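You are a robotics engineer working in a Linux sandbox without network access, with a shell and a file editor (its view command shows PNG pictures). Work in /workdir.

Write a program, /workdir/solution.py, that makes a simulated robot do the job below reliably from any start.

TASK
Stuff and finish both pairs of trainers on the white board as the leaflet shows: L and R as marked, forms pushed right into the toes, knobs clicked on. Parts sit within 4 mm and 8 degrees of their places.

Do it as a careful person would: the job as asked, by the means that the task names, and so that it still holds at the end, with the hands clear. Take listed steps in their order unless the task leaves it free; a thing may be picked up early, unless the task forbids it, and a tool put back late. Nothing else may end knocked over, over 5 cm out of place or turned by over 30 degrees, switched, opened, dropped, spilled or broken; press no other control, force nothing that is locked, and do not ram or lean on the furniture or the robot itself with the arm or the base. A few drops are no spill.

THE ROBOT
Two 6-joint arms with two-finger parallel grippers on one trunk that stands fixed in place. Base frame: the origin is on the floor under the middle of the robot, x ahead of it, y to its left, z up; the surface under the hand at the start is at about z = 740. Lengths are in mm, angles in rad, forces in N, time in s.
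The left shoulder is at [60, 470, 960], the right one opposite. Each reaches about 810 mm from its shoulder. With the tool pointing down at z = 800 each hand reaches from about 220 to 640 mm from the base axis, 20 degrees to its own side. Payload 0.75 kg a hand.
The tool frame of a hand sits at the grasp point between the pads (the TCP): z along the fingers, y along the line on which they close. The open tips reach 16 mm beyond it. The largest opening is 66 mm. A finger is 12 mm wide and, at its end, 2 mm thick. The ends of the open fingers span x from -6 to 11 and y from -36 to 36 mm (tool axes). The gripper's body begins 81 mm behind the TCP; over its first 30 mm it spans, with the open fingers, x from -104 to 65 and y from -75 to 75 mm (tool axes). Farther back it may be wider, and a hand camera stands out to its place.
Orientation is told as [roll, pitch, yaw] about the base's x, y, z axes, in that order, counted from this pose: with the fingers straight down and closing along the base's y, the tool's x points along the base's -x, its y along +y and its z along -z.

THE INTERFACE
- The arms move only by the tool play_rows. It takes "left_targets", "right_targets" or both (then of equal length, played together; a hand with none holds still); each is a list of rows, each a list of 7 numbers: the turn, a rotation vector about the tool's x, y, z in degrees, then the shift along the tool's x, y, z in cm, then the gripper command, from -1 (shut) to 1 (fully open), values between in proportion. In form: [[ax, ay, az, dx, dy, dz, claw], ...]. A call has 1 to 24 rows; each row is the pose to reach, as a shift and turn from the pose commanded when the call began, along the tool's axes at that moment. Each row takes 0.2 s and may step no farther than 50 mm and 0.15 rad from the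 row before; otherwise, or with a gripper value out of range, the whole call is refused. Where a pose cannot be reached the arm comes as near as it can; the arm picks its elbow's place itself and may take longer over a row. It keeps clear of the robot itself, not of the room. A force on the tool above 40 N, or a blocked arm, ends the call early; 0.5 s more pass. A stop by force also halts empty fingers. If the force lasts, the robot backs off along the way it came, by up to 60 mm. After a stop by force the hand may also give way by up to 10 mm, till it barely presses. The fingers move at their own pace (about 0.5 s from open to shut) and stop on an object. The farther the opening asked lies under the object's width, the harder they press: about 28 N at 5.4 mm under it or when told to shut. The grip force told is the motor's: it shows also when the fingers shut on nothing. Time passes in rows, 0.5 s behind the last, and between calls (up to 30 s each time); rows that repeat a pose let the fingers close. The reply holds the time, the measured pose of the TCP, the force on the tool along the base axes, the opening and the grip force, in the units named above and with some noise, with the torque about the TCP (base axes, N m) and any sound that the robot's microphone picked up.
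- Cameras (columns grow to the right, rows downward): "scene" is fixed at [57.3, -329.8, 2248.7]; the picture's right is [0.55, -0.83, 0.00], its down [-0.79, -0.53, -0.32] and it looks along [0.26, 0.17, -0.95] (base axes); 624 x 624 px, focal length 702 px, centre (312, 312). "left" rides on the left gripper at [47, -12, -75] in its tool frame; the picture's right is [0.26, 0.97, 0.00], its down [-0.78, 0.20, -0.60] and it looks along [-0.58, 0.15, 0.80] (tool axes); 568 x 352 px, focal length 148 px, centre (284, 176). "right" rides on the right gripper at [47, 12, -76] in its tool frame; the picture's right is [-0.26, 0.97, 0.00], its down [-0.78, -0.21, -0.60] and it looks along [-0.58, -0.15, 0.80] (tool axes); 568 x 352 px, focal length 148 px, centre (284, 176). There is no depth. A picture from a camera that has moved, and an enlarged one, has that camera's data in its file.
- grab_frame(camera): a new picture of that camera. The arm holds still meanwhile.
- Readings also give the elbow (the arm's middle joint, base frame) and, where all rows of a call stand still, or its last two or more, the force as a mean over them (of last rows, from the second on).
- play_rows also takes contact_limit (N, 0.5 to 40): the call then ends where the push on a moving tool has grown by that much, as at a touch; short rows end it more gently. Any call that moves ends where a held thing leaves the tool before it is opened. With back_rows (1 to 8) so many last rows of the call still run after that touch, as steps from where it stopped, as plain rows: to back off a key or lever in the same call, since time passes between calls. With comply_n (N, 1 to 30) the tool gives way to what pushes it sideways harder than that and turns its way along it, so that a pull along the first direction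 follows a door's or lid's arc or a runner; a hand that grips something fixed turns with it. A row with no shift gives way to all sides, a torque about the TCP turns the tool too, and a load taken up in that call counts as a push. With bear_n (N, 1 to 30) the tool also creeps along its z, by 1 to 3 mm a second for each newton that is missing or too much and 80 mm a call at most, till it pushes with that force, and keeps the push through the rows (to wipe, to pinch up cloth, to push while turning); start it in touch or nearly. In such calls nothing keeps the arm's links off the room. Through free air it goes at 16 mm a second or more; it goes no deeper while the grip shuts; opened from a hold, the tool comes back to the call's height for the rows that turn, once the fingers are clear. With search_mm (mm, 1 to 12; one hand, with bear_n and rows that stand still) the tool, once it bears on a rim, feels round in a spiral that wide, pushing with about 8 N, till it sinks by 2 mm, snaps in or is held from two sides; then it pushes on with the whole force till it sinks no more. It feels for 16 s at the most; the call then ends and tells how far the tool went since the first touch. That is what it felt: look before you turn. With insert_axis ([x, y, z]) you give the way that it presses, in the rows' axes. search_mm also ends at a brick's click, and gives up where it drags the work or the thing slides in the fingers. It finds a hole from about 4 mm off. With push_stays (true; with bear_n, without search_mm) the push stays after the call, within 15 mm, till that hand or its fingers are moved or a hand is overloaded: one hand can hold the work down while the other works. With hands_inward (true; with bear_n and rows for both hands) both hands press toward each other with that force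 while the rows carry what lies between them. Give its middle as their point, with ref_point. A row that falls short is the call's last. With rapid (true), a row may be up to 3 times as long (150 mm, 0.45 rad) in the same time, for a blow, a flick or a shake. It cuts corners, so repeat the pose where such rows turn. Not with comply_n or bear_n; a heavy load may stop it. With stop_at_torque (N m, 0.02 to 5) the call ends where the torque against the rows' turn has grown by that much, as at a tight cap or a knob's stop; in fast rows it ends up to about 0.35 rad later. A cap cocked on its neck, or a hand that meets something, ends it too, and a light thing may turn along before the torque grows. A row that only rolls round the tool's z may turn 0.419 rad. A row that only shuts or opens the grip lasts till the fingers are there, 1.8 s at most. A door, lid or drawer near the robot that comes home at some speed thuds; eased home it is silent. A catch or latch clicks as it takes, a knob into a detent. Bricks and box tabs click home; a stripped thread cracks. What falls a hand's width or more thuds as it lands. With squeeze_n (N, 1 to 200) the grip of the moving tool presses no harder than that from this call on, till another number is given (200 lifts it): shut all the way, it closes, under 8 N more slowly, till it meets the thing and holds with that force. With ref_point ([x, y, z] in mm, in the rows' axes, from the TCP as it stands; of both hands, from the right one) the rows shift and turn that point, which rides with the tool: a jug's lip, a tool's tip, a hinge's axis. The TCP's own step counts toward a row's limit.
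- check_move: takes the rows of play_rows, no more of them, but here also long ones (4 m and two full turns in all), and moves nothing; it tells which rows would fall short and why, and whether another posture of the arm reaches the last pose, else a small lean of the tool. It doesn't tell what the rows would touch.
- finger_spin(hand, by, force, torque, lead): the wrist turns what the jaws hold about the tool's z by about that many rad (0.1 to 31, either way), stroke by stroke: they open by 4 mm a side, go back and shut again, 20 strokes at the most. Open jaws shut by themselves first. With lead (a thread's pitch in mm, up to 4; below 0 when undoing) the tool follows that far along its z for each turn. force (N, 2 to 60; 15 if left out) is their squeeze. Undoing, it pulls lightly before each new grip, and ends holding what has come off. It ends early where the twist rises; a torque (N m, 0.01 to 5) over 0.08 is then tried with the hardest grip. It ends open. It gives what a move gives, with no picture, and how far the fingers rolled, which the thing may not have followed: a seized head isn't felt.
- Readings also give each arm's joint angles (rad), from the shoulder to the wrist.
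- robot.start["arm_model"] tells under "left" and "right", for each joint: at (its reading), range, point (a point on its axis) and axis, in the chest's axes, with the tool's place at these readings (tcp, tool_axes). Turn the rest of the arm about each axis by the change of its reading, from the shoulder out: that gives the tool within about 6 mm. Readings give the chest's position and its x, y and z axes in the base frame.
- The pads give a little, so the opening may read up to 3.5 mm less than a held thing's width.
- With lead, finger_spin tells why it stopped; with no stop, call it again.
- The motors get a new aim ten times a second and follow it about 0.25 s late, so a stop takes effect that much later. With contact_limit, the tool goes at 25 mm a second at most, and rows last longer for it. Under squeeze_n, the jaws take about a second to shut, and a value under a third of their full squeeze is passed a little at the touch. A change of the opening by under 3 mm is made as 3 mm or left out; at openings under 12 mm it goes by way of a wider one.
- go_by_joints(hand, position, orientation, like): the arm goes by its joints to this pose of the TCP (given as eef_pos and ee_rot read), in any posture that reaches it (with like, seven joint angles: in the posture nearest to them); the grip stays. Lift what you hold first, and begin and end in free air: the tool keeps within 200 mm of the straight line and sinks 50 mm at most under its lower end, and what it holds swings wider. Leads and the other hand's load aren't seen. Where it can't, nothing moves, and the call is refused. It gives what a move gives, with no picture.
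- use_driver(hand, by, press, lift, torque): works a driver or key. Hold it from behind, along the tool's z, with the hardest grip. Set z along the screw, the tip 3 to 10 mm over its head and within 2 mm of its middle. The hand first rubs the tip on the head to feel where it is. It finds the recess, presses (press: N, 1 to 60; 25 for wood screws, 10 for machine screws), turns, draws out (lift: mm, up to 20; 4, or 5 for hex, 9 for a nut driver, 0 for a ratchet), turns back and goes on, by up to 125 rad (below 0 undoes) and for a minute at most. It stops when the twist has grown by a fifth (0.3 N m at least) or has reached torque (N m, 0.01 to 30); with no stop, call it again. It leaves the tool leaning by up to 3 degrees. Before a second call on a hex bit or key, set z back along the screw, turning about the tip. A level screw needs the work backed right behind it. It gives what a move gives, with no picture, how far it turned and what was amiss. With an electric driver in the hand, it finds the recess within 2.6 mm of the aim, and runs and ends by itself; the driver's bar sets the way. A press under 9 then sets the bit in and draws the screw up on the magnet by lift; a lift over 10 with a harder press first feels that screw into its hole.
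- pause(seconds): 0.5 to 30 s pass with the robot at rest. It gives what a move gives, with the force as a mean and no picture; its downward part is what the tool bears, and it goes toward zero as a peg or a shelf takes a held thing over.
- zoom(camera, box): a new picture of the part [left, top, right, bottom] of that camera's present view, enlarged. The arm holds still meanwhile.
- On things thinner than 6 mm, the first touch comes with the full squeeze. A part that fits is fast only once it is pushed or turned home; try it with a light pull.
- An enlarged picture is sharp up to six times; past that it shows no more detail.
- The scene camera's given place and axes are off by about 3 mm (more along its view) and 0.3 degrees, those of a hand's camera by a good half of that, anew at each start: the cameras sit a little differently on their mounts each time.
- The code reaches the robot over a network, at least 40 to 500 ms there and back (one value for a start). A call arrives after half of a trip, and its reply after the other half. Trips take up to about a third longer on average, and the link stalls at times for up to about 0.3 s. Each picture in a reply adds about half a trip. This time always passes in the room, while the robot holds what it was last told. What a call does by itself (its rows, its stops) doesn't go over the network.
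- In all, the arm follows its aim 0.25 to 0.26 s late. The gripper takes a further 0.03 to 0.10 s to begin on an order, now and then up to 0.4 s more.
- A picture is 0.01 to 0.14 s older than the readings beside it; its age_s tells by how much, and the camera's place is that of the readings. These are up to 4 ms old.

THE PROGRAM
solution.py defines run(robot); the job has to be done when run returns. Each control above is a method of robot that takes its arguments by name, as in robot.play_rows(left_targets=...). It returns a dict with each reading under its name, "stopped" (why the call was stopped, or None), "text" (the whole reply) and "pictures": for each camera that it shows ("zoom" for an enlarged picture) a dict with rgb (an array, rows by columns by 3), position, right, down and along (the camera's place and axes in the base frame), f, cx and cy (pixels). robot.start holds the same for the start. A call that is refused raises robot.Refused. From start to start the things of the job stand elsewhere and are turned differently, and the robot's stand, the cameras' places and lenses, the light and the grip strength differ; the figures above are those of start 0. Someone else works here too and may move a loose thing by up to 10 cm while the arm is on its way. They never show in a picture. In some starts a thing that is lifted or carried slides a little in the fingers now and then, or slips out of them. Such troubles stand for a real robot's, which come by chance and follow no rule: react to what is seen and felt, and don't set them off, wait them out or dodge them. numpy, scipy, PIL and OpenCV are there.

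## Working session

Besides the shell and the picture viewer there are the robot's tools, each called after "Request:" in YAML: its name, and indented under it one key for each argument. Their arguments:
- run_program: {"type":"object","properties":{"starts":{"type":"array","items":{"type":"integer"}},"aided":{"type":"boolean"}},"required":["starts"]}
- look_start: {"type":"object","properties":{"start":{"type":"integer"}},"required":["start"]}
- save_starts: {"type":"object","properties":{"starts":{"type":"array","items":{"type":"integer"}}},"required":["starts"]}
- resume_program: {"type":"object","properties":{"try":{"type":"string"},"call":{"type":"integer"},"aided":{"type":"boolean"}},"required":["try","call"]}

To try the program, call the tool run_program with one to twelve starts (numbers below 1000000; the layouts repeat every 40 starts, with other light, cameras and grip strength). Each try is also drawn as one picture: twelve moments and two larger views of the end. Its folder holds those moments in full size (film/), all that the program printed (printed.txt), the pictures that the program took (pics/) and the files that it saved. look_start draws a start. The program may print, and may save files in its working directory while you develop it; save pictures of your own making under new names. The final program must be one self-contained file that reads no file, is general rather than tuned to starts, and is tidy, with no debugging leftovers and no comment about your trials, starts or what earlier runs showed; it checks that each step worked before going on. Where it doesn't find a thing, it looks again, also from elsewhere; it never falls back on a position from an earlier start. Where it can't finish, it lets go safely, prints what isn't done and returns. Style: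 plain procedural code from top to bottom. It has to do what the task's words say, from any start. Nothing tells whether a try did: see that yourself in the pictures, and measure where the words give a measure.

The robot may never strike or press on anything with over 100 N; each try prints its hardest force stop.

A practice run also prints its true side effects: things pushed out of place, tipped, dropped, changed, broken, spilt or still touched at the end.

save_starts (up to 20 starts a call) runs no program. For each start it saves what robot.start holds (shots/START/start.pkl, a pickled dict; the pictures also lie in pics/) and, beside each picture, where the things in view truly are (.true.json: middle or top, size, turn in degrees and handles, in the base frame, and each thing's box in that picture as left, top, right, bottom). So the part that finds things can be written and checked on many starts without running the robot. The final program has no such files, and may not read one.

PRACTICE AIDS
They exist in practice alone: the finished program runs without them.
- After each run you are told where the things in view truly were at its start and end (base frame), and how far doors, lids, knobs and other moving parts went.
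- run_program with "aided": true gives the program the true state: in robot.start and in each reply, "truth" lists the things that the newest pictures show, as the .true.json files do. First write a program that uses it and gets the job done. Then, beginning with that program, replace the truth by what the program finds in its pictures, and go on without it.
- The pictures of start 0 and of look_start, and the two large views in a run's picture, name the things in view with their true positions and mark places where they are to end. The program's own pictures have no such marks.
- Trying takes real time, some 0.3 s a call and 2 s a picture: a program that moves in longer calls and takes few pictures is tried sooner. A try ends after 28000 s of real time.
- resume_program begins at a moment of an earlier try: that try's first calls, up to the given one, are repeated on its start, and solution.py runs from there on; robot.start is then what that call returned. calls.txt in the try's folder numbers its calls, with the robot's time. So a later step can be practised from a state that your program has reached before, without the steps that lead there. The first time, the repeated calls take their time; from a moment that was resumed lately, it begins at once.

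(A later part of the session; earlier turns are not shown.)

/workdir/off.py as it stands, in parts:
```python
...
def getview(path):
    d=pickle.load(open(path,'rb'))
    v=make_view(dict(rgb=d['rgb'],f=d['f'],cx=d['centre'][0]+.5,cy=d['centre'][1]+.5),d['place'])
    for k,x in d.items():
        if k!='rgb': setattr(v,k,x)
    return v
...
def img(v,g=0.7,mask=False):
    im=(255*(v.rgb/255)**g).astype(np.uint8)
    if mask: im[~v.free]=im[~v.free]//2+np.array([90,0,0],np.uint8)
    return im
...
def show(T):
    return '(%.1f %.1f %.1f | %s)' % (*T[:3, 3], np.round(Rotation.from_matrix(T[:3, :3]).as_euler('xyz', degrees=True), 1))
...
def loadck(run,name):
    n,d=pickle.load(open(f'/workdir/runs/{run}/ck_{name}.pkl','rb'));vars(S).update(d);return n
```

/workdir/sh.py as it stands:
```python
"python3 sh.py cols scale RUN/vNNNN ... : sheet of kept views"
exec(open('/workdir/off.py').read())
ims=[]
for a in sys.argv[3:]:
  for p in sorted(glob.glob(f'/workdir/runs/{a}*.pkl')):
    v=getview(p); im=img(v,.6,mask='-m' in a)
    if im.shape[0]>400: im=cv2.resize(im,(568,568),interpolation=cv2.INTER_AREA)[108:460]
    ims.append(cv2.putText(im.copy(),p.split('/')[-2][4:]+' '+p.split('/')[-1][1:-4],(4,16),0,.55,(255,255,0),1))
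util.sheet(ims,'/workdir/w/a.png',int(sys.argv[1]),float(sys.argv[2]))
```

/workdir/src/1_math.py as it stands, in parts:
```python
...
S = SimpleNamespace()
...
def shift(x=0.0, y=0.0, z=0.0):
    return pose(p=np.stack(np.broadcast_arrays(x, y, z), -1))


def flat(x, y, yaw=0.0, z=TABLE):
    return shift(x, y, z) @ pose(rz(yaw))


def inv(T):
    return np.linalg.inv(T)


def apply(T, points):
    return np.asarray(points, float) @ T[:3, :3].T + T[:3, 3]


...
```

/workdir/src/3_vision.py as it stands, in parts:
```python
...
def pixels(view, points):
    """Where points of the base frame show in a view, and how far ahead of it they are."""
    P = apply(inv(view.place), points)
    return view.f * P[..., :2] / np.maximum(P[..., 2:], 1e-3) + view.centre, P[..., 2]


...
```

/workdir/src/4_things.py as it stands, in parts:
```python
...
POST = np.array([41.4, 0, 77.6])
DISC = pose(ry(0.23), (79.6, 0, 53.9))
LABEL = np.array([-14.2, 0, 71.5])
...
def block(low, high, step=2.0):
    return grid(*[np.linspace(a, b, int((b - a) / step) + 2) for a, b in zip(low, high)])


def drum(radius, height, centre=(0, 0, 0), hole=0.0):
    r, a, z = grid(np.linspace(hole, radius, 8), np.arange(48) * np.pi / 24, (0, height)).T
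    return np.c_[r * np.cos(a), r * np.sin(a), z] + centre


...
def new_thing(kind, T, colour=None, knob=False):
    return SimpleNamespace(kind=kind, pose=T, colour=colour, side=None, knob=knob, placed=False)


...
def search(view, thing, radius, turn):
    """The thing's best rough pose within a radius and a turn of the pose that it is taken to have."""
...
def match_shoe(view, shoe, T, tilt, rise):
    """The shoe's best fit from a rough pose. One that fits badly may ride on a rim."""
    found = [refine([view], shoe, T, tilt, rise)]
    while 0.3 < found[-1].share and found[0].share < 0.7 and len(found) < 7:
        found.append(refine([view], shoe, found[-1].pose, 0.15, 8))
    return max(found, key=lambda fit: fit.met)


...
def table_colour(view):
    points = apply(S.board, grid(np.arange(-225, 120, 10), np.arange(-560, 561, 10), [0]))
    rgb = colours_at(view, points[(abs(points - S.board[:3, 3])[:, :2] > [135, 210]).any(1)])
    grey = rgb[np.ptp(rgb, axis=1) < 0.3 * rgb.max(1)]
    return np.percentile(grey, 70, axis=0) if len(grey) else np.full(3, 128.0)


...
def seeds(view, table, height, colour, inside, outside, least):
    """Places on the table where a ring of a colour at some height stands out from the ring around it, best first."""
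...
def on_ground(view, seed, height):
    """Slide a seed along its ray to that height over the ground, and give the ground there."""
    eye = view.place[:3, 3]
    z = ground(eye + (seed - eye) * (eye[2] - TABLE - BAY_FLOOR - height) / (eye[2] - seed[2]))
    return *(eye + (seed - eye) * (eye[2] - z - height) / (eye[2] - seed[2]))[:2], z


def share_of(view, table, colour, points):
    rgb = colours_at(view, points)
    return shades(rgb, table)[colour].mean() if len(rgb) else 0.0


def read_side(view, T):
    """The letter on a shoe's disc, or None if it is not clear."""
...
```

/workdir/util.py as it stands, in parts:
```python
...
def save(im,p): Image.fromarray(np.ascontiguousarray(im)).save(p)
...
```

```bash
cd /workdir; ls runs/075_start172/v*table.pkl; cat > t103.py <<'E'
from off import *
loadck('075_start172','03')
for tag in ('table',):
  for p in sorted(glob.glob(f'runs/075_start172/v*_{tag}.pkl'))[-2:-1]+sorted(glob.glob(f'runs/075_start172/v*_lookout.pkl'))[:4]:
    v=getview(p); table=table_colour(v)
    print(p)
    for seed in seeds(v,table,POST[2],"red",(3,5),(7,9),0.3):
        b=apply(inv(S.board),seed)
        if abs(b[1]-50)>40: continue
        x,y,z=on_ground(v,seed,POST[2])
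        poses=flat(x,y,np.arange(90)*np.pi/45,z)@shift(-POST[0])
        marks=[share_of(v,table,"white",apply(T@DISC,drum(9,0)[-96::4]))+share_of(v,table,"blue",apply(T,LABEL+block((-2,-4,0),(2,4,0)))) for T in poses]
        shoe=new_thing("shoe",poses[np.argmax(marks)])
        r=search(v,shoe,3,0.1)
        fit=match_shoe(v,shoe,r,0.01,1)
        print('  seed',b.round(0),'marks %.2f'%max(marks),show(inv(S.board)@shoe.pose),'fit',fit.met,fit.shown,show(inv(S.board)@fit.pose), read_side(v,fit.pose))
E
python3 t103.py; python3 sh.py 3 0.9 075_start172/v0162 075_start172/v0186 075_start172/v0188; python3 - <<'E'
from off import *
loadck('075_start172','03')
v=getview(sorted(glob.glob('runs/075_start172/v*_table.pkl'))[-2])
uv=pixels(v,apply(S.board,[0,60,50]))[0].astype(int)
im=img(v)[uv[1]-160:uv[1]+160,uv[0]-250:uv[0]+250]
from PIL import Image
a=Image.open('w/a.png'); b=Image.new('RGB',(a.width,a.height+480)); b.paste(a,(0,0)); b.paste(Image.fromarray(im).resize((750,480)),(0,a.height)); b.save('w/a.png')
E
```

```text
runs/075_start172/v0045_table.pkl
runs/075_start172/v0136_table.pkl
runs/075_start172/v0149_table.pkl
runs/075_start172/v0183_table.pkl
runs/075_start172/v0251_table.pkl
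runs/075_start172/v0183_table.pkl
  seed [51. 44. 78.] marks 1.33 (44.3 87.4 8.0 | [  0.    0.  -83.8]) fit 36 146 (40.6 87.7 8.2 | [ -0.    0.3 -78.4]) L
  seed [-187.   12.   78.] marks 0.56 (-168.7 -25.1 0.0 | [  0.    0.  116.2]) fit 29 146 (-169.0 -24.0 -0.0 | [  0.   -0.1 116.6]) None
runs/075_start172/v0186_lookout.pkl
  seed [61. 44. 78.] marks 1.14 (11.1 43.4 8.0 | [0.  0.  4.2]) fit 55 94 (10.6 41.9 7.0 | [-0.7  3.1  3. ]) None
runs/075_start172/v0188_lookout.pkl
  seed [59. 44. 78.] marks 1.34 (10.8 40.2 8.0 | [0.  0.  8.2]) fit 66 137 (9.5 43.3 6.5 | [0.1 2.6 2.5]) None
runs/075_start172/v0190_lookout.pkl
runs/075_start172/v0192_lookout.pkl
```

View /workdir/w/a.png

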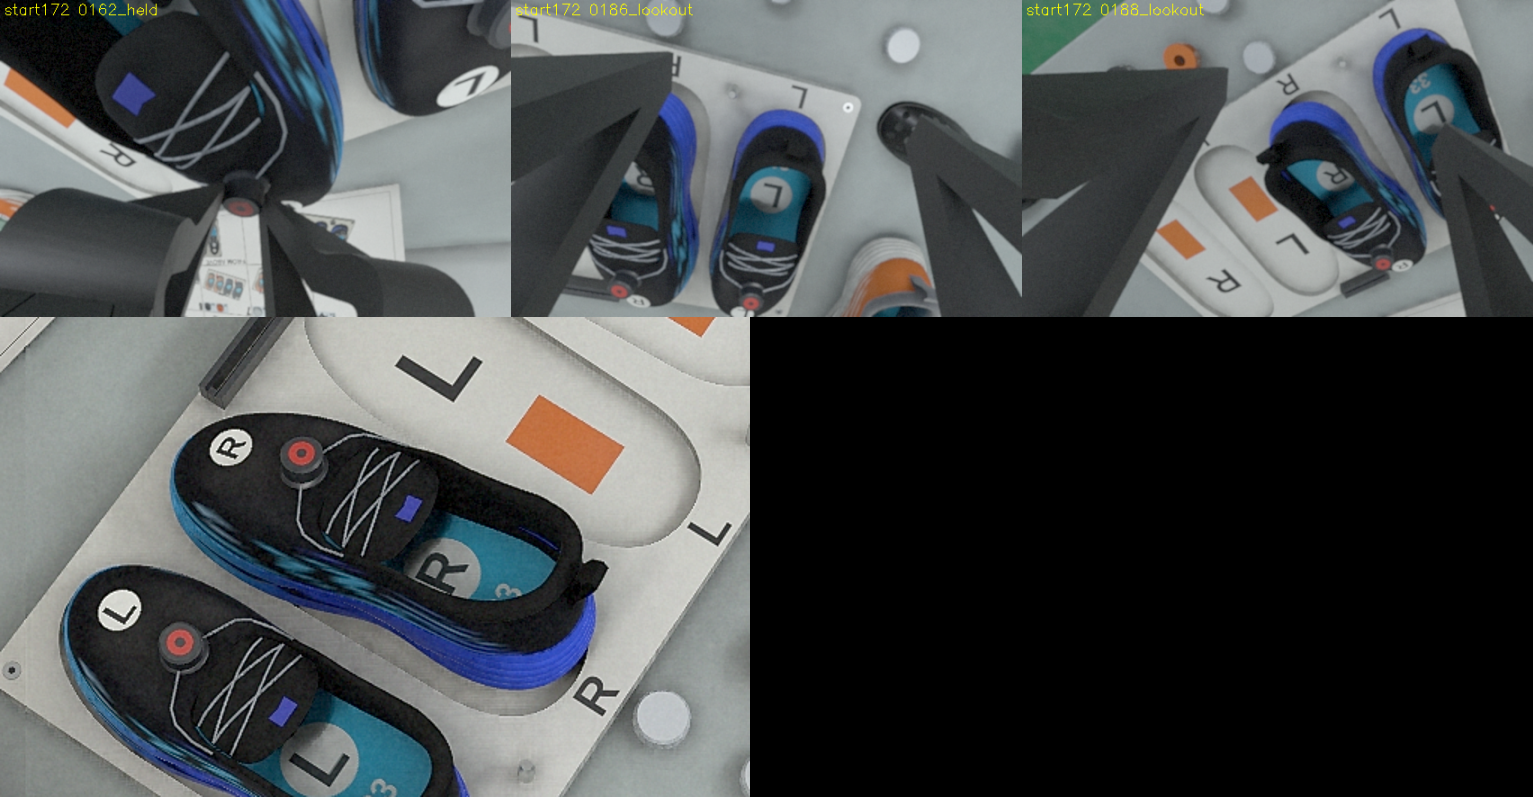

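```bash
cd /workdir; wc -l src/*; cat build.sh j.sh; cat src/4_things.py
```

```text
  162 src/1_math.py
  172 src/2_arm.py
  305 src/3_vision.py
  385 src/4_things.py
  107 src/5_room.py
  301 src/6_plan.py
  294 src/7_go.py
  397 src/8_job.py
 2123 total
#!/bin/bash
# ./build.sh exp/NAME.py -> solution.py (development build);  ./build.sh -> final build
cd /workdir
if [ -n "$1" ]; then cat src/*.py dev_tail.py "$1" > solution.py; else cat src/*.py > solution.py; fi
python3 -m py_compile solution.py && wc -l solution.py
#!/bin/bash
# ./j.sh [STOP] [RUN STEP] : development build of the whole job
cd /workdir
if [ -n "$2" ]; then R="('$2', $3)"; grep "CHECKPOINT $(printf %02d $3) " runs/$2/log.txt; else R=None; fi
(echo "RESUME = $R; STOP = ${1:-99}; FORCE_AIDED = True"; cat exp/job.py) > /tmp/e.py; ./build.sh /tmp/e.py


# ---------------------------------------------------------------- the things
# Each kind has a solid (points on its surface) and a model that gives its edges for a view.

POST = np.array([41.4, 0, 77.6])
DISC = pose(ry(0.23), (79.6, 0, 53.9))
LABEL = np.array([-14.2, 0, 71.5])
LACES = (((16, 24, 63.2), (15.9, 14.4, 66.8), (13.8, 1.8, 68.9), (9.3, -14.7, 69.1), (6, -27, 63.9)),
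         ((5.9, 27, 63.9), (4.1, 15.7, 68.6), (-0.3, -3.7, 70), (-2.6, -15.3, 69.4), (-4.1, -27, 64.3)),
         ((36.5, 11, 65.2), (30.8, 24.6, 62.4), (25.4, 29.2, 61.2), (14.7, 31.6, 61.4), (4.9, 31.6, 64.2)))
KNOB_ON = 69.2
OUTWARD = {"L": 1, "R": -1}
CARD_IN_STAND = 5.0


def block(low, high, step=2.0):
    return grid(*[np.linspace(a, b, int((b - a) / step) + 2) for a, b in zip(low, high)])


def drum(radius, height, centre=(0, 0, 0), hole=0.0):
    r, a, z = grid(np.linspace(hole, radius, 8), np.arange(48) * np.pi / 24, (0, height)).T
    return np.c_[r * np.cos(a), r * np.sin(a), z] + centre


def shoe_solid():
    stations = [-105, -100, -90, -75, -55, -30, -10, 20, 45, 77, 97, 107, 111]
    x, u = grid(np.arange(-105, 111.1, 2), np.linspace(-1, 1, 41)).T
    y = u * np.interp(x, stations, [2, 15, 27, 35, 37.5, 35, 33.5, 38, 40, 35, 24, 14, 2])
    z = np.interp(x, stations, [40, 70, 81, 77, 65, 64, 72, 68, 63, 54, 46, 38, 30]) * (1 - 0.4 * u ** 12)
    collar = (x < -18) & (np.minimum((x + 45) / 44, 0) ** 2 + (y / 30) ** 2 < 1)
    return np.vstack([np.c_[x, y, np.where(collar, 19, z)], np.c_[x, y, 0 * z],
                      block((-111, -7, 90), (-96, 7, 94)), drum(10.3, 15.6, POST - [0, 0, 15.6])])


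def form_solid():
    stations = [-51, -40, -25, -10, 5, 20, 32, 42, 48, 51]
    x, a = grid(np.r_[np.arange(-51, 44, 2.5), 44:51.1], np.linspace(0, np.pi, 41)).T
    w = np.interp(x, stations, [17.6, 20.9, 25.2, 27.4, 27.5, 25.9, 22.8, 17.4, 10, 1.5])
    h = np.interp(x, stations, [31, 33, 31.5, 28.8, 24.7, 20, 15, 10, 7, 6.5])
    return np.vstack([np.c_[x, (w - 1) * np.sign(np.cos(a)) * abs(np.cos(a)) ** 0.5, 6.3 + (h - 6.3) * np.sin(a) ** 3],
                      np.c_[x, w * np.cos(a), 0 * x], np.c_[x, w * np.sign(np.cos(a)), 0 * x + 5]])


SOLID = {"shoe": shoe_solid(), "form": form_solid(), "knob": np.vstack([drum(13.3, 9.8), drum(12, 11.4)]),
         "ring": drum(13.2, 14, hole=7), "card": block((-1.5, -25, 0), (1.5, 25, 75))}
STAND = np.vstack([block((-18, -32, 0), (18, 32, 4)), block((-7, -30, 4), (7, 30, 19))]) - [0, 0, CARD_IN_STAND]


def outline(view, T, points, sign=1, channel=LIGHT):
    """The edges where a convex solid ends in a view."""
    uv = pixels(view, apply(T, points))[0].astype(np.float32)
    ring = cv2.convexHull(uv, returnPoints=False)[::-sign, 0]
    ring = np.r_[ring, ring[0]]
    along = np.r_[0, np.cumsum(norm(np.diff(uv[ring], axis=0)))]
    return chain(resample(points[ring], along, np.linspace(0, along[-1], 65)), 1e3, channel)


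def unhidden(view, T, edges, solid):
    """The edges that a convex part of the same thing does not cover."""
    hull = cv2.convexHull(pixels(view, apply(T, solid))[0].astype(np.float32))
    return edges[[cv2.pointPolygonTest(hull, tuple(uv), False) < 0 for uv in pixels(view, apply(T, edges[:, :3]))[0]]]


def lace_edges():
    """Both sides of the light laces and of the cord around the tongue."""
    middle = np.vstack([chain(np.array(lace) * [1, side, 1], 9) for lace in LACES for side in (1, -1)])
    across = np.c_[0.6 * np.cross([0, 0, 1], middle[:, 3:6]), np.zeros((len(middle), 4))]
    return np.vstack([middle + across, (middle - across) * [1, 1, 1, -1, -1, -1, 1]])


SHOE_MARKS = np.vstack([lace_edges(), polygon(rectangle(*LABEL[:2], 3.25, 6), LABEL[2], 2, -1, BLUE)])


def shoe_edges(shoe, view, T):
    aside = {"L": -1.6, "R": 1.6}.get(shoe.side, 0)
    marks = np.vstack([moved(shift(y=aside) @ DISC, circle(np.zeros(3), 10.1, 32, -1)), SHOE_MARKS])
    if shoe.knob:
        knob = SOLID["knob"] + [POST[0], 0, KNOB_ON]
        return np.vstack([unhidden(view, T, marks, 1.15 * knob - 0.15 * POST), outline(view, T, knob, -1)[::2]])
    return np.vstack([unhidden(view, T, marks, drum(12, 16, POST - [0, 0, 16])),
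                      circle(POST, 5.86, 24, -1, RED), circle(POST, 2.3, 8, 1, RED)])


def form_edges():
    """The arch of a form's back and its skirts, as they show against a lit insole and against a shaded one."""
    half = np.array([(17.2, 0), (16.3, 3), (13.6, 13), (11.3, 21), (9.1, 26), (6.5, 28.4)])
    arch = chain(np.c_[np.full(12, -49.7), np.r_[half, half[::-1] * [-1, 1]]], 2.0)
    side = np.array([(-49.7, 17.7, 0), (-40, 20.9, 0), (-32, 23.2, 0)])
    skirts = np.vstack([chain(side * [1, -1, 1], 1.3), chain(side[::-1], 1.3)])
    return np.vstack([arch, skirts]), np.vstack([arch[arch[:, 2] < 24] * [1, 1, 1, -1, -1, -1, 1], skirts])


def form_in(view, shoe):
    """The form's pose in the toe of a shoe, seen from behind; None if it does not show."""
    view.channels[LIGHT] = 60 * np.log(cv2.GaussianBlur(view.rgb[..., 1:].sum(2), (0, 0), 1.2) + 10)
    poses, found = shoe.pose @ shift(*grid(np.arange(20, 54), np.arange(-8, 9), [19]).T), []
    for edges in form_edges():
        T = poses[rate(view, edges, poses, 2).argmax()]
        fit = align([view], lambda *_: edges, T, [1e-4, 1e-4, 0.08, 3, 3, 0.01], (9, 7, 5, 4, 4), apply(T, [-50, 0, 0]))
        found.append((rate(view, edges, fit.pose[None], 2)[0] * fits(fit), inv(shoe.pose) @ fit.pose))
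    contrast, T = max(found, key=lambda f: f[0])
    return T if contrast > 0 else None


def edges_of(thing, view, T):
    if thing.kind == "shoe":
        return shoe_edges(thing, view, T)
    if thing.kind == "knob":
        top = circle([0, 0, 11.3], 12.0, 48, -1)
        near = top[:, :2] @ apply(inv(T), view.place[:3, 3])[:2] > 0
        return top if fineness(view, T[:3, 3]) < 3 else np.vstack([outline(view, T, SOLID["knob"], -1), top[near]])
    if thing.kind == "card":
        edges = outline(view, T, grid((-1.5, 1.5), (-25, 25), (0, 75)), -1, WARM)
        return edges[apply(T, edges[:, :3])[:, 2] > ground(T[:3, 3]) + 22]
    if thing.colour == "orange":
        edges = outline(view, T, SOLID["ring"], -1, WARM)
        return np.vstack([edges[edges[:, 2] > 13], circle([0, 0, 14], 4.8, 16, 1, WARM)])
    return outline(view, T, SOLID[thing.kind])


def new_thing(kind, T, colour=None, knob=False):
    return SimpleNamespace(kind=kind, pose=T, colour=colour, side=None, knob=knob, placed=False)


def known(kind, colour=None, side=None):
    return [t for t in S.things if t.kind == kind and colour in (None, t.colour) and side in (None, t.side)]


def lacking(kind, colour=None):
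    """Whether there is one more such thing than is known."""
    fitted = {"form": len(S.stuffed), "knob": len(S.knobbed)}.get(kind, 0)
    return len(known(kind, colour)) + fitted < (1 if colour else {"ring": 2, "card": 1}.get(kind, 4))


def add_thing(view, thing):
    S.things.append(thing)
    hide(view, solid_of(thing))


def forget(thing):
    S.things = [other for other in S.things if other is not thing]


def name_of(thing):
    return " ".join(word for word in (thing.colour, thing.side, thing.kind) if word)


def slot_pose():
    return S.board @ shift(SLOT, 0, BOARD_TOP)


def card_in_mouth(tip, back):
    """The card in the mouth of the slot, tipped about a lower corner and leaning back by so many degrees."""
    side, depth = np.copysign(1, tip), min(12 - 0.4 * abs(tip), 2 + 60 / max(back, 1))
    corner = S.board @ shift(SLOT + depth * np.tan(back * DEG) / 2, 0.1 * tip - 25 * side, SLOT_TOP - depth)
    return corner @ pose(rx(tip * DEG) @ ry(-back * DEG)) @ shift(y=25 * side)


def in_stand(thing):
    return thing.kind == "card" and norm((thing.pose - slot_pose())[:2, 3]) > 25


def solid_of(thing):
    """The thing's surface in the base frame, with a shoe's knob or the card's stand."""
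    parts = [SOLID[thing.kind]] + [SOLID["knob"] + [POST[0], 0, KNOB_ON]] * thing.knob + [STAND] * int(in_stand(thing))
    return apply(thing.pose, np.vstack(parts))


# ---------------------------------------------------------------- finding things

def fineness(view, p):
    """Pixels to a mm at a point."""
    return view.f / max(pixels(view, p)[1], 20)


def search(view, thing, radius, turn):
    """The thing's best rough pose within a radius and a turn of the pose that it is taken to have."""
    step = max(radius / 6, 1.0)
    steps = np.arange(-radius, radius + 0.1, step)
    slides = shift(*grid(steps, steps).T)
    pivot = apply(thing.pose, POST * (thing.kind == "shoe"))
    blur, found = int(np.clip(0.7 * step * fineness(view, pivot), 1.5, 8)), []
    for yaw in np.linspace(-turn, turn, 2 * int(turn / (0.05 if thing.kind == "shoe" else 0.1)) + 1):
        T = nudge(np.r_[0, 0, yaw, 0, 0, 0], pivot) @ thing.pose
        rating = rate(view, edges_of(thing, view, T), slides @ T, blur)
        found.append((rating.max(), slides[rating.argmax()] @ T))
    return max(found, key=lambda f: f[0])[1]


def refine(views, thing, T, tilt=0.001, rise=0.1, slide=5.0):
    """Fit the thing's edges from a rough pose."""
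    pivot = apply(T, POST * (thing.kind == "shoe"))
    first = np.clip(3.5 * fineness(views[0], pivot), 4, 16)
    turn = 1e-4 if thing.kind in ("knob", "ring") else 0.1
    return align(views, lambda view, T: edges_of(thing, view, T), T, [tilt, tilt, turn, slide, slide, rise],
                 np.round(np.geomspace(first, max(2, first / 3.5), 5)), pivot)


def fits(fit):
    return fit.share > 0.55 and fit.met >= 22


def match_shoe(view, shoe, T, tilt, rise):
    """The shoe's best fit from a rough pose. One that fits badly may ride on a rim."""
    found = [refine([view], shoe, T, tilt, rise)]
    while 0.3 < found[-1].share and found[0].share < 0.7 and len(found) < 7:
        found.append(refine([view], shoe, found[-1].pose, 0.15, 8))
    return max(found, key=lambda fit: fit.met)


def match_card(view, card, radius, turn):
    """The card's best fit. It can lean in its stand and in the slot, and hang in the mouth of the slot."""
    if in_stand(card):
        upright = flat(*card.pose[:2, 3], heading(card.pose), ground(card.pose[:3, 3]) + CARD_IN_STAND)
        down, starts = search(view, new_thing("card", upright), radius, turn), []
    else:
        down, starts = slot_pose(), [card.pose, *[card_in_mouth(*way) for way in grid((-12, -4, 4, 12), (10, 20, 30))]]
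    starts += [down @ pose(ry(lean * DEG)) for lean in (0, -4.5, 4.5)]
    return max((refine([view], card, T, 0.05, 2) for T in starts), key=lambda fit: fit.met)


def locate(view, thing, radius):
    """Correct a thing's pose from a view. A shoe's marks tell whether it is tilted or rides on a rim."""
    shoe, turn = thing.kind == "shoe", 0.02 * radius * (thing.kind not in ("knob", "ring"))
    if thing.kind == "card":
        fit = match_card(view, thing, radius, turn)
    else:
        rough = search(view, thing, radius, turn)
        fit = match_shoe(view, thing, rough, 0.05, 4) if shoe else refine([view], thing, rough, 0.004, 0.3)
    if fits(fit) and (thing.kind == "card" or shoe and not sits_level(fit.pose)):
        thing.pose = fit.pose
    elif fits(fit):
        level = flat(*fit.pose[:2, 3], heading(fit.pose), ground(fit.pose[:3, 3]) if shoe else thing.pose[2, 3])
        thing.pose = refine([view], thing, level, 1e-4, 0.01).pose
    return fits(fit)


def sits_level(T):
    return T[2, 2] > np.cos(1.5 * DEG) and abs(T[2, 3] - ground(T[:3, 3])) < 2.2


def colours_at(view, points):
    uv, depth = pixels(view, points)
    u, v = np.clip(uv, 0, view.size - 1).round().astype(int).T
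    return view.rgb[v, u][in_view(view, uv, depth)]


def shades(rgb, table):
    """How much each pixel has of the colours that tell the things apart, from 0 to 1."""
    r, g, b = np.moveaxis(rgb / table + 0.03, -1, 0)
    warm, reddish = (r - b) / (r + b), (r - g) / (r + g)
    levels = dict(black=-1.25 * np.log(np.maximum(r, b)) * (g < 1.5 * r), orange=np.minimum(warm - 0.2, reddish - 0.14) / 0.08 * (r > 0.5),
                  yellow=np.minimum(warm - 0.2, 0.17 - reddish) / 0.08 * (r > 0.4), red=(reddish - 0.1) / 0.25,
                  blue=((b - g) / (b + g) - 0.08) / 0.15, white=0.4 + 0.6 * np.log(np.minimum(g, b)))
    return {name: np.clip(level, 0, 1) for name, level in levels.items()}


def table_colour(view):
    points = apply(S.board, grid(np.arange(-225, 120, 10), np.arange(-560, 561, 10), [0]))
    rgb = colours_at(view, points[(abs(points - S.board[:3, 3])[:, :2] > [135, 210]).any(1)])
    grey = rgb[np.ptp(rgb, axis=1) < 0.3 * rgb.max(1)]
    return np.percentile(grey, 70, axis=0) if len(grey) else np.full(3, 128.0)


def round_mean(level, inner, outer):
    r = norm(grid(np.arange(-outer, outer + 1), np.arange(-outer, outer + 1))).reshape(2 * outer + 1, -1)
    ring = ((r >= inner) & (r <= outer)).astype(np.float32)
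    return cv2.filter2D(level.astype(np.float32), -1, ring / ring.sum())


def seeds(view, table, height, colour, inside, outside, least):
    """Places on the table where a ring of a colour at some height stands out from the ring around it, best first."""
    rgb, valid, points = from_above(view, S.board @ shift(30, 0, height), (270, 620), 1.0)
    level = shades(rgb, table)[colour] * valid
    score = round_mean(level, *inside) - round_mean(level, *outside)
    peaks = (score > least) & (score == cv2.dilate(score, np.ones((25, 25)))) & valid
    kept = []
    for p in points[peaks][np.argsort(-score[peaks])]:
        if len(kept) < 12 and all(norm(p - other) > 18 for other in kept):
            kept.append(p)
    return kept


def ground(p):
    """The height on which a small thing would lie at a place."""
    x, y, _ = apply(inv(S.board), p)
    in_bay = np.hypot(max(abs(x) - 68, 0), min(abs(y - np.array(BAY_Y)))) < 42
    return TABLE + (0 if abs(x) > 128 or abs(y) > 202 else BAY_FLOOR if in_bay else BOARD_TOP)


def on_ground(view, seed, height):
    """Slide a seed along its ray to that height over the ground, and give the ground there."""
    eye = view.place[:3, 3]
    z = ground(eye + (seed - eye) * (eye[2] - TABLE - BAY_FLOOR - height) / (eye[2] - seed[2]))
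    return *(eye + (seed - eye) * (eye[2] - z - height) / (eye[2] - seed[2]))[:2], z


def share_of(view, table, colour, points):
    rgb = colours_at(view, points)
    return shades(rgb, table)[colour].mean() if len(rgb) else 0.0


def read_side(view, T):
    """The letter on a shoe's disc, or None if it is not clear."""
    scores = {}
    for side, aside in (("L", -1.6), ("R", 1.6)):
        rgb, _, _ = from_above(view, T @ shift(y=aside) @ DISC, (8, 8), 0.25)
        drawing = np.ones((53, 53), np.float32)
        for i, xy in enumerate(GLYPH[side]):
            cv2.fillPoly(drawing, [np.round(26 - 1.32 * xy[:, ::-1]).astype(np.int32)], i)
        drawing = cv2.GaussianBlur(drawing, (0, 0), 2)[:, 4:-4]
        scores[side] = cv2.matchTemplate(np.ascontiguousarray(rgb[..., 1]), drawing, cv2.TM_CCOEFF_NORMED).max()
    return max(scores, key=scores.get) if abs(scores["L"] - scores["R"]) > 0.15 else None


def find_shoes(view, table, knob):
    """Add the shoes that show in a view, by the red top of the post or by the knob on it."""
    spot = ("white", (0, 10), (15, 18), 0.25) if knob else ("red", (3, 5), (7, 9), 0.3)
    for seed in seeds(view, table, POST[2], *spot):
        x, y, z = on_ground(view, seed, POST[2])
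        poses = flat(x, y, np.arange(90) * np.pi / 45, z) @ shift(-POST[0])
        marks = [share_of(view, table, "white", apply(T @ DISC, drum(9, 0)[-96::4]))
                 + share_of(view, table, "blue", apply(T, LABEL + block((-2, -4, 0), (2, 4, 0)))) for T in poses]
        shoe = new_thing("shoe", poses[np.argmax(marks)], knob=knob)
        fit = match_shoe(view, shoe, search(view, shoe, *((12, 0.25) if knob else (3, 0.1))), 0.01, 1)
        if fit.share > 0.6 and fit.met > 35:
            vamp = apply(fit.pose, grid((58, 64, 70), (-18, -14, 14, 18), [54]))
            shoe.colour = "orange" if share_of(view, table, "orange", vamp) > 0.6 else "black"
            shoe.side = read_side(view, fit.pose)
            shoe.pose = refine([view], shoe, fit.pose, 0.01, 1).pose
            if shoe.side and not known("shoe", shoe.colour, shoe.side):
                add_thing(view, shoe)


# kind, colour, height of the spot, rings inside and outside, least contrast, search radius and turn
SPOTS = (("card", "yellow", 50, (0, 8), (40, 42), 0.1, 30, np.pi / 2),
         ("form", "black", 15, (0, 22), (58, 60), 0.3, 24, np.pi),
         ("ring", "orange", 8, (6, 11), (22, 24), 0.4, 8, 0),
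         ("ring", "black", 8, (6, 11), (22, 24), 0.2, 8, 0),
         ("knob", "white", 11.5, (0, 10), (14, 16), 0.06, 4, 0))


def looks_right(view, table, thing, fit, colour):
    """Whether a fitted thing shows its edges and its colour."""
    points = SOLID[thing.kind] * [0.8, 0.8, 1]
    top = apply(fit.pose, points[points[:, 2] > 0.7 * points[:, 2].max() - 15 * (thing.kind == "form")])
    share = share_of(view, table, colour, top)
    return fits(fit) and share > (0.3 if colour in ("white", "black") else 0.5)


def find_loose(view):
    """Add the things that are lacking and show in a view."""
    table = table_colour(view)
    for thing in S.things:
        hide(view, solid_of(thing))
    for knob in (False, True):
        if lacking("shoe") and (S.knobbed or not knob):
            find_shoes(view, table, knob)
    for points in fixtures():
        hide(view, points)
    for kind, colour, height, inside, outside, least, radius, turn in SPOTS:
        own_colour = colour if kind == "ring" else None
        for seed in seeds(view, table, height, colour, inside, outside, least) if lacking(kind, own_colour) else []:
            if not lacking(kind, own_colour) or not in_view(view, *pixels(view, seed)):
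                continue
            x, y, z = on_ground(view, seed, height)
            thing = new_thing(kind, flat(x, y, 0, z + CARD_IN_STAND * (kind == "card")), own_colour)
            fit = refine([view], thing, search(view, thing, radius, turn))
            if kind == "form":
                thing.pose = fit.pose @ pose(rz(np.pi))
                fit = max(fit, refine([view], thing, search(view, thing, 12, 0.2)), key=lambda f: f.met)
            if kind == "card" and not fits(fit):
                thing.pose = fit.pose
                fit = match_card(view, thing, 8, 0.2)
            if looks_right(view, table, thing, fit, colour):
                thing.pose = fit.pose
                add_thing(view, thing)


def fixtures():
    """The leaflet, the slot and the bays' colour patches, which are not to be taken for loose things."""
    return [apply(S.board, points) for points in (
        np.vstack([grid([135], (-320, 320), [0]), grid((260, 360), (-320, 320), (0, 290))]),
        grid((110, 128), (-32, 32), (16, 32)), *[grid((-60, -8), (y - 16, y + 16), [FLOOR]) for y in BAY_Y])]
```

```bash
cd /workdir; cat src/7_go.py
```

```text
# ---------------------------------------------------------------- going about

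def park_angles(hand):
    return inverse(hand, tool([130, -720 * SIDE[hand], 1020], -1.3 * SIDE[hand]))


def travel(hand, end):
    """Go to a posture by a clear route. An empty hand keeps above all that might lie on the table."""
    arm, leg = S.arm[hand], S.arm[hand].leg
    if leg is None:
        path = route(hand, arm.q, end, room_without(floor=100), 66)
    else:
        path = route(hand, arm.q, end, room_without(leg.thing), leg.grips.widths[1],
                     apply(inv(leg.grip), SOLID[leg.thing.kind][::7]), leg.thing.kind == "shoe")
    if path is None:
        raise Trouble("the %s hand has no clear way" % hand)
    follow(hand, path)
    if arm.lost:
        jump(hand, end)


def park(*hands):
    for hand in hands:
        if abs(S.arm[hand].q - park_angles(hand)).max() > 0.1:
            travel(hand, park_angles(hand))


def reach(hand, T, opening=None):
    """Bring a hand to a pose in free air, with the other one out of the way. The fingers widen only there."""
    arm = S.arm[hand]
    park(*SIDE.keys() - {hand})
    if opening is not None:
        arm.claw = min(arm.claw, opening / 33 - 1)
    travel(hand, joints_for(hand, T))
    if opening is not None and arm.claw < opening / 33 - 1:
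        set_claw(hand, opening)


def find_board():
    """Find the board with the scene camera, if need be near where a hand's camera sees it."""
    for hand in SIDE:
        jump(hand, park_angles(hand))
    if fix_board(spot_board(look("scene"))):
        return True
    for hand in SIDE:
        jump(hand, inverse(hand, tool([340, -100 * SIDE[hand], 1060], 0.0, -10 * DEG)))
        rough = spot_board(look(hand))
        jump(hand, park_angles(hand))
        if fix_board(spot_board(look("scene", box_corners(rough, (-190, -260, 0), (190, 260, 20))))):
            return True
    raise Trouble("the board is not to be seen")


def calibrate(hand):
    """Learn the arm's errors by looking at the empty board from several postures."""
    arm, middle = S.arm[hand], apply(S.board, [-30, -40 * SIDE[hand], TOP])
    way, room = bearing(hand, middle), room_without(floor=100)
    for aside, lean, roll in np.array([(0, 35, 0), (55, 35, -10), (0, 12, 70), (-55, 35, 10), (-35, 45, -50), (30, 45, 70),
                                       (0, 15, -30), (-30, 25, 0), (30, 25, 0), (0, 20, 30), (-70, 25, 0), (70, 25, 0)]) * DEG:
        T = tool(middle, way + aside, lean, roll) @ shift(z=-165 / np.cos(lean) ** 0.7)
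        T = shift(*-max(norm(wrist(hand, T)) - 580, 0) * np.array([np.cos(way), np.sin(way), 0])) @ T
        if len(arm.sightings) < 7 and np.isfinite(strain(hand, T[None])) and hand_clearance(room, hand, T, 66) >= 15:
            reach(hand, T)
            view = look(hand, box_corners(S.board, (-130, -205, 0), (130, 205, 20)))
            sight_board(hand, view, (0.14, 0.07, 0.04, 0.03, 0)[min(len(arm.sightings), 4)])
    if len(arm.sightings) < 4:
        raise Trouble("the %s camera does not find the board" % hand)


# ---------------------------------------------------------------- keeping track of things

def all_found():
    return not any(lacking(kind) for kind in ("shoe", "form", "knob", "ring", "card"))


def lose(thing):
    """Give up the known place of a thing."""
    forget(thing)
    S.missed_at = thing.pose[:3, 3]


def go_to_look(poses, costs=0.0):
    """Bring the open hand that gets there best to one of the poses. Gives that hand, or None."""
    room = room_without(floor=100)
    costs = costs + np.array([strain(hand, poses[None]) + crowding(hand_clearance(room, hand, poses, 66) - 5) for hand in SIDE])
    if not np.isfinite(costs.min()):
        return None
    side, k = np.unravel_index(costs.argmin(), costs.shape)
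    reach(list(SIDE)[side], poses[k], 66)
    return list(SIDE)[side]


def look_from_above(spot):
    """A view of the table around a spot, or None."""
    hand = go_to_look(flat(*spot[:2], np.arange(24) * np.pi / 12) @ tool((-130, 0, 230), 0.0, -10 * DEG))
    return hand and look(hand, box_corners(flat(*spot[:2]), (-120, -120, 0), (120, 120, 40)))


def survey():
    """Find what is lacking: in the scene camera's view, then from above where that view is hidden or it was missed."""
    clear_hands()
    view = look_over_table()
    for thing in [t for t in S.things if t.kind == "shoe" or not t.placed]:
        fit = refine([view], thing, thing.pose)
        if fit.shown > 30 and fit.share < 0.35:
            lose(thing)
    find_loose(view)
    spots = apply(S.board, grid((-170, -30, 90), np.arange(-520, 521, 130), [0]))
    seen = [in_view(view, *pixels(view, spot + block((-60, -60, 5), (60, 60, 5), 15))).mean() for spot in spots]
    far = 0.003 * spots[:, 0] if S.missed_at is None else 0.01 * norm(spots - S.missed_at)
    for spot in spots[np.argsort(seen + far)]:
        view = None if all_found() else look_from_above(spot)
        if view is not None:
            find_loose(view)


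def sight(hand, thing, radius=7):
    """Measure a thing anew with the hand's camera. Tells whether it was there."""
    region = box_corners(thing.pose, (-10, -25, 55), (85, 25, 75)) if thing.kind == "shoe" else solid_of(thing)
    view = look(hand, np.vstack([region + 15, region - 15]))
    leg = S.arm[hand].leg
    if leg is not None:
        hide(view, apply(where(hand) @ inv(leg.grip), SOLID[leg.thing.kind] * 1.05))
    return locate(view, thing, radius) or locate(view, thing, 18)


def confirm(hand, thing):
    if not sight(hand, thing):
        lose(thing)
        raise Trouble("the %s is not where it was" % name_of(thing))


# ---------------------------------------------------------------- picking up and setting down

def go_over(leg):
    """Hover over the thing and check where it is."""
    reach(leg.hand, shift(z=HOVER) @ leg.thing.pose @ leg.grip, leg.grips.opening)
    confirm(leg.hand, leg.thing)


def holds(leg):
    return leg.grips.widths[0] < S.arm[leg.hand].width < leg.grips.widths[1]


def check_hold(leg):
    if not holds(leg):
        raise Trouble("the %s is not held well" % name_of(leg.thing))


def measure_grip(leg):
    """Correct the grip by how the held thing shows in the hand's camera."""
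    hand, thing = leg.hand, leg.thing
    T = where(hand) @ inv(leg.grip)
    view = look(hand, apply(T, np.vstack([SOLID[thing.kind] + 12, SOLID[thing.kind] - 12])))
    fit = align([view], lambda view, T: edges_of(thing, view, T), T, [0.06] * 3 + [3] * 3, (16, 11, 8, 5, 4, 3), view.hand[:3, 3])
    if fits(fit):
        leg.origin, leg.grip = leg.origin @ inv(T) @ fit.pose, inv(fit.pose) @ view.hand


def come_down(hand, T):
    glide(hand, shift(z=12) @ T)
    settle(hand, shift(z=12) @ T)
    glide(hand, T, step=5)


def take(leg, lift=HOVER):
    """Grip the thing that the hand hovers over and lift it."""
    hand, thing, arm = leg.hand, leg.thing, S.arm[leg.hand]
    T = thing.pose @ leg.grip
    come_down(hand, T)
    settle(hand, T, 2.2, 3)
    miss = (inv(T) @ where(hand))[:3, 3]
    if norm(miss) > 5:
        raise Trouble("something keeps the hand from the %s" % name_of(thing))
    leg.grip, leg.origin, arm.leg = leg.grip @ shift(miss[0], 0, miss[2]), thing.pose, leg
    set_claw(hand, 0)
    if not holds(leg):
        let_go(leg, thing.pose, shift(z=HOVER) @ thing.pose)
        raise Trouble("the fingers miss the %s" % name_of(thing))
    arm.load = float(thing.kind == "shoe")
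    glide(hand, shift(z=min(lift, 20)) @ T, step=6)
    glide(hand, shift(z=lift) @ T)
    check_hold(leg)


def fetch(leg):
    """Pick the thing up and carry it to the start of its path."""
    take(leg)
    reach(leg.hand, leg.path[0] @ leg.grip)
    check_hold(leg)


def let_go(leg, T, away):
    """Open the fingers on the thing at pose T and withdraw to where it would have the pose away."""
    hand, arm = leg.hand, S.arm[leg.hand]
    leg.thing.pose, arm.leg, arm.load = T, None, 0.0
    set_claw(hand, leg.grips.parting)
    for _ in range(4):
        if arm.width < leg.grips.parting - 3:
            # The fingers have spread against something and would take it along.
            set_claw(hand, leg.grips.widths[0])
            glide(hand, shift(z=4) @ where(hand))
            set_claw(hand, leg.grips.parting)
    glide(hand, away @ leg.grip, step=9)


def set_down(leg, T):
    come_down(leg.hand, T @ leg.grip)
    S.arm[leg.hand].load = 0.0
    settle(leg.hand, T @ leg.grip, 1.0, 3)
    let_go(leg, T, shift(z=HOVER) @ T)


def advance(leg):
    """Do one leg. Tells whether the thing now hangs over its goal."""
    if leg is None:
        raise Trouble("no grip and no way are free")
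    go_over(leg)
    fetch(leg)
    if not leg.last:
        set_down(leg, leg.path[-1])
    return leg.last


def shift_to(thing, places, grips=None):
    """Do one leg toward one of the places on the table. Tells whether the thing has been set down there."""
    leg = plan(thing, places, grips=grips) if places else None
    if advance(leg):
        set_down(leg, leg.path[-1])
        confirm(leg.hand, thing)
    return leg.last


SPIRAL = np.array([shift(*1.5 * n ** 0.5 * rz(2.4 * n)[:2, 0]) for n in range(19)])


def dip(leg, end, rim):
    """Lower the held thing from just over a rim to its end pose. Tells whether the hand got there."""
    hand, T = leg.hand, end @ leg.grip
    over = shift(z=rim + 4 - apply(end, SOLID[leg.thing.kind])[:, 2].min()) @ T
    if not (holds(leg) and allowed(joints_for(hand, np.array([over, T])), 0.01).all()):
        return False
    glide(hand, over, step=8)
    settle(hand, over, 1.0)
    press(hand, shift(z=-1.5) @ T, step=3)
    return holds(leg) and where(hand)[2, 3] < T[2, 3] + 3


def seek(leg, end, rim):
    """Dip the held thing around its end pose until it goes in. Gives the hand's pose there, or None."""
    return next((aside @ end @ leg.grip for aside in SPIRAL if dip(leg, aside @ end, rim)), None)


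def lower_into(leg, end, rim):
    T = seek(leg, end, rim)
    if T is None:
        raise Trouble("the %s does not go in" % name_of(leg.thing))
    return T


def put_back(leg):
    """Return the held thing to where it was taken."""
    over = shift(z=HOVER) @ leg.origin
    reach(leg.hand, over @ leg.grip)
    if leg.thing.kind == "card" and seek(leg, leg.origin, leg.origin[2, 3] + 15) is not None:
        let_go(leg, leg.origin, over)
    else:
        set_down(leg, leg.origin)


def unload():
    """Set down what a hand still holds, right below it."""
    for hand, arm in S.arm.items():
        if arm.leg is not None:
            T = where(hand) @ inv(arm.leg.grip)
            points = apply(T, SOLID[arm.leg.thing.kind])
            drop = shift(z=np.max(room_without(arm.leg.thing)[cells_of(points)][:, 0] - points[:, 2]))
            press(hand, drop @ where(hand), step=5)
            let_go(arm.leg, drop @ T, T)
    return True


def clear_hands():
    """Leave nothing in the hands and take them out of the way."""
    for arm in S.arm.values():
        if arm.leg is not None and arm.width > 4:
            put_back(arm.leg)
        elif arm.leg is not None:
            lose(arm.leg.thing)
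            arm.leg, arm.load = None, 0.0
    park(*SIDE)
    return True
```

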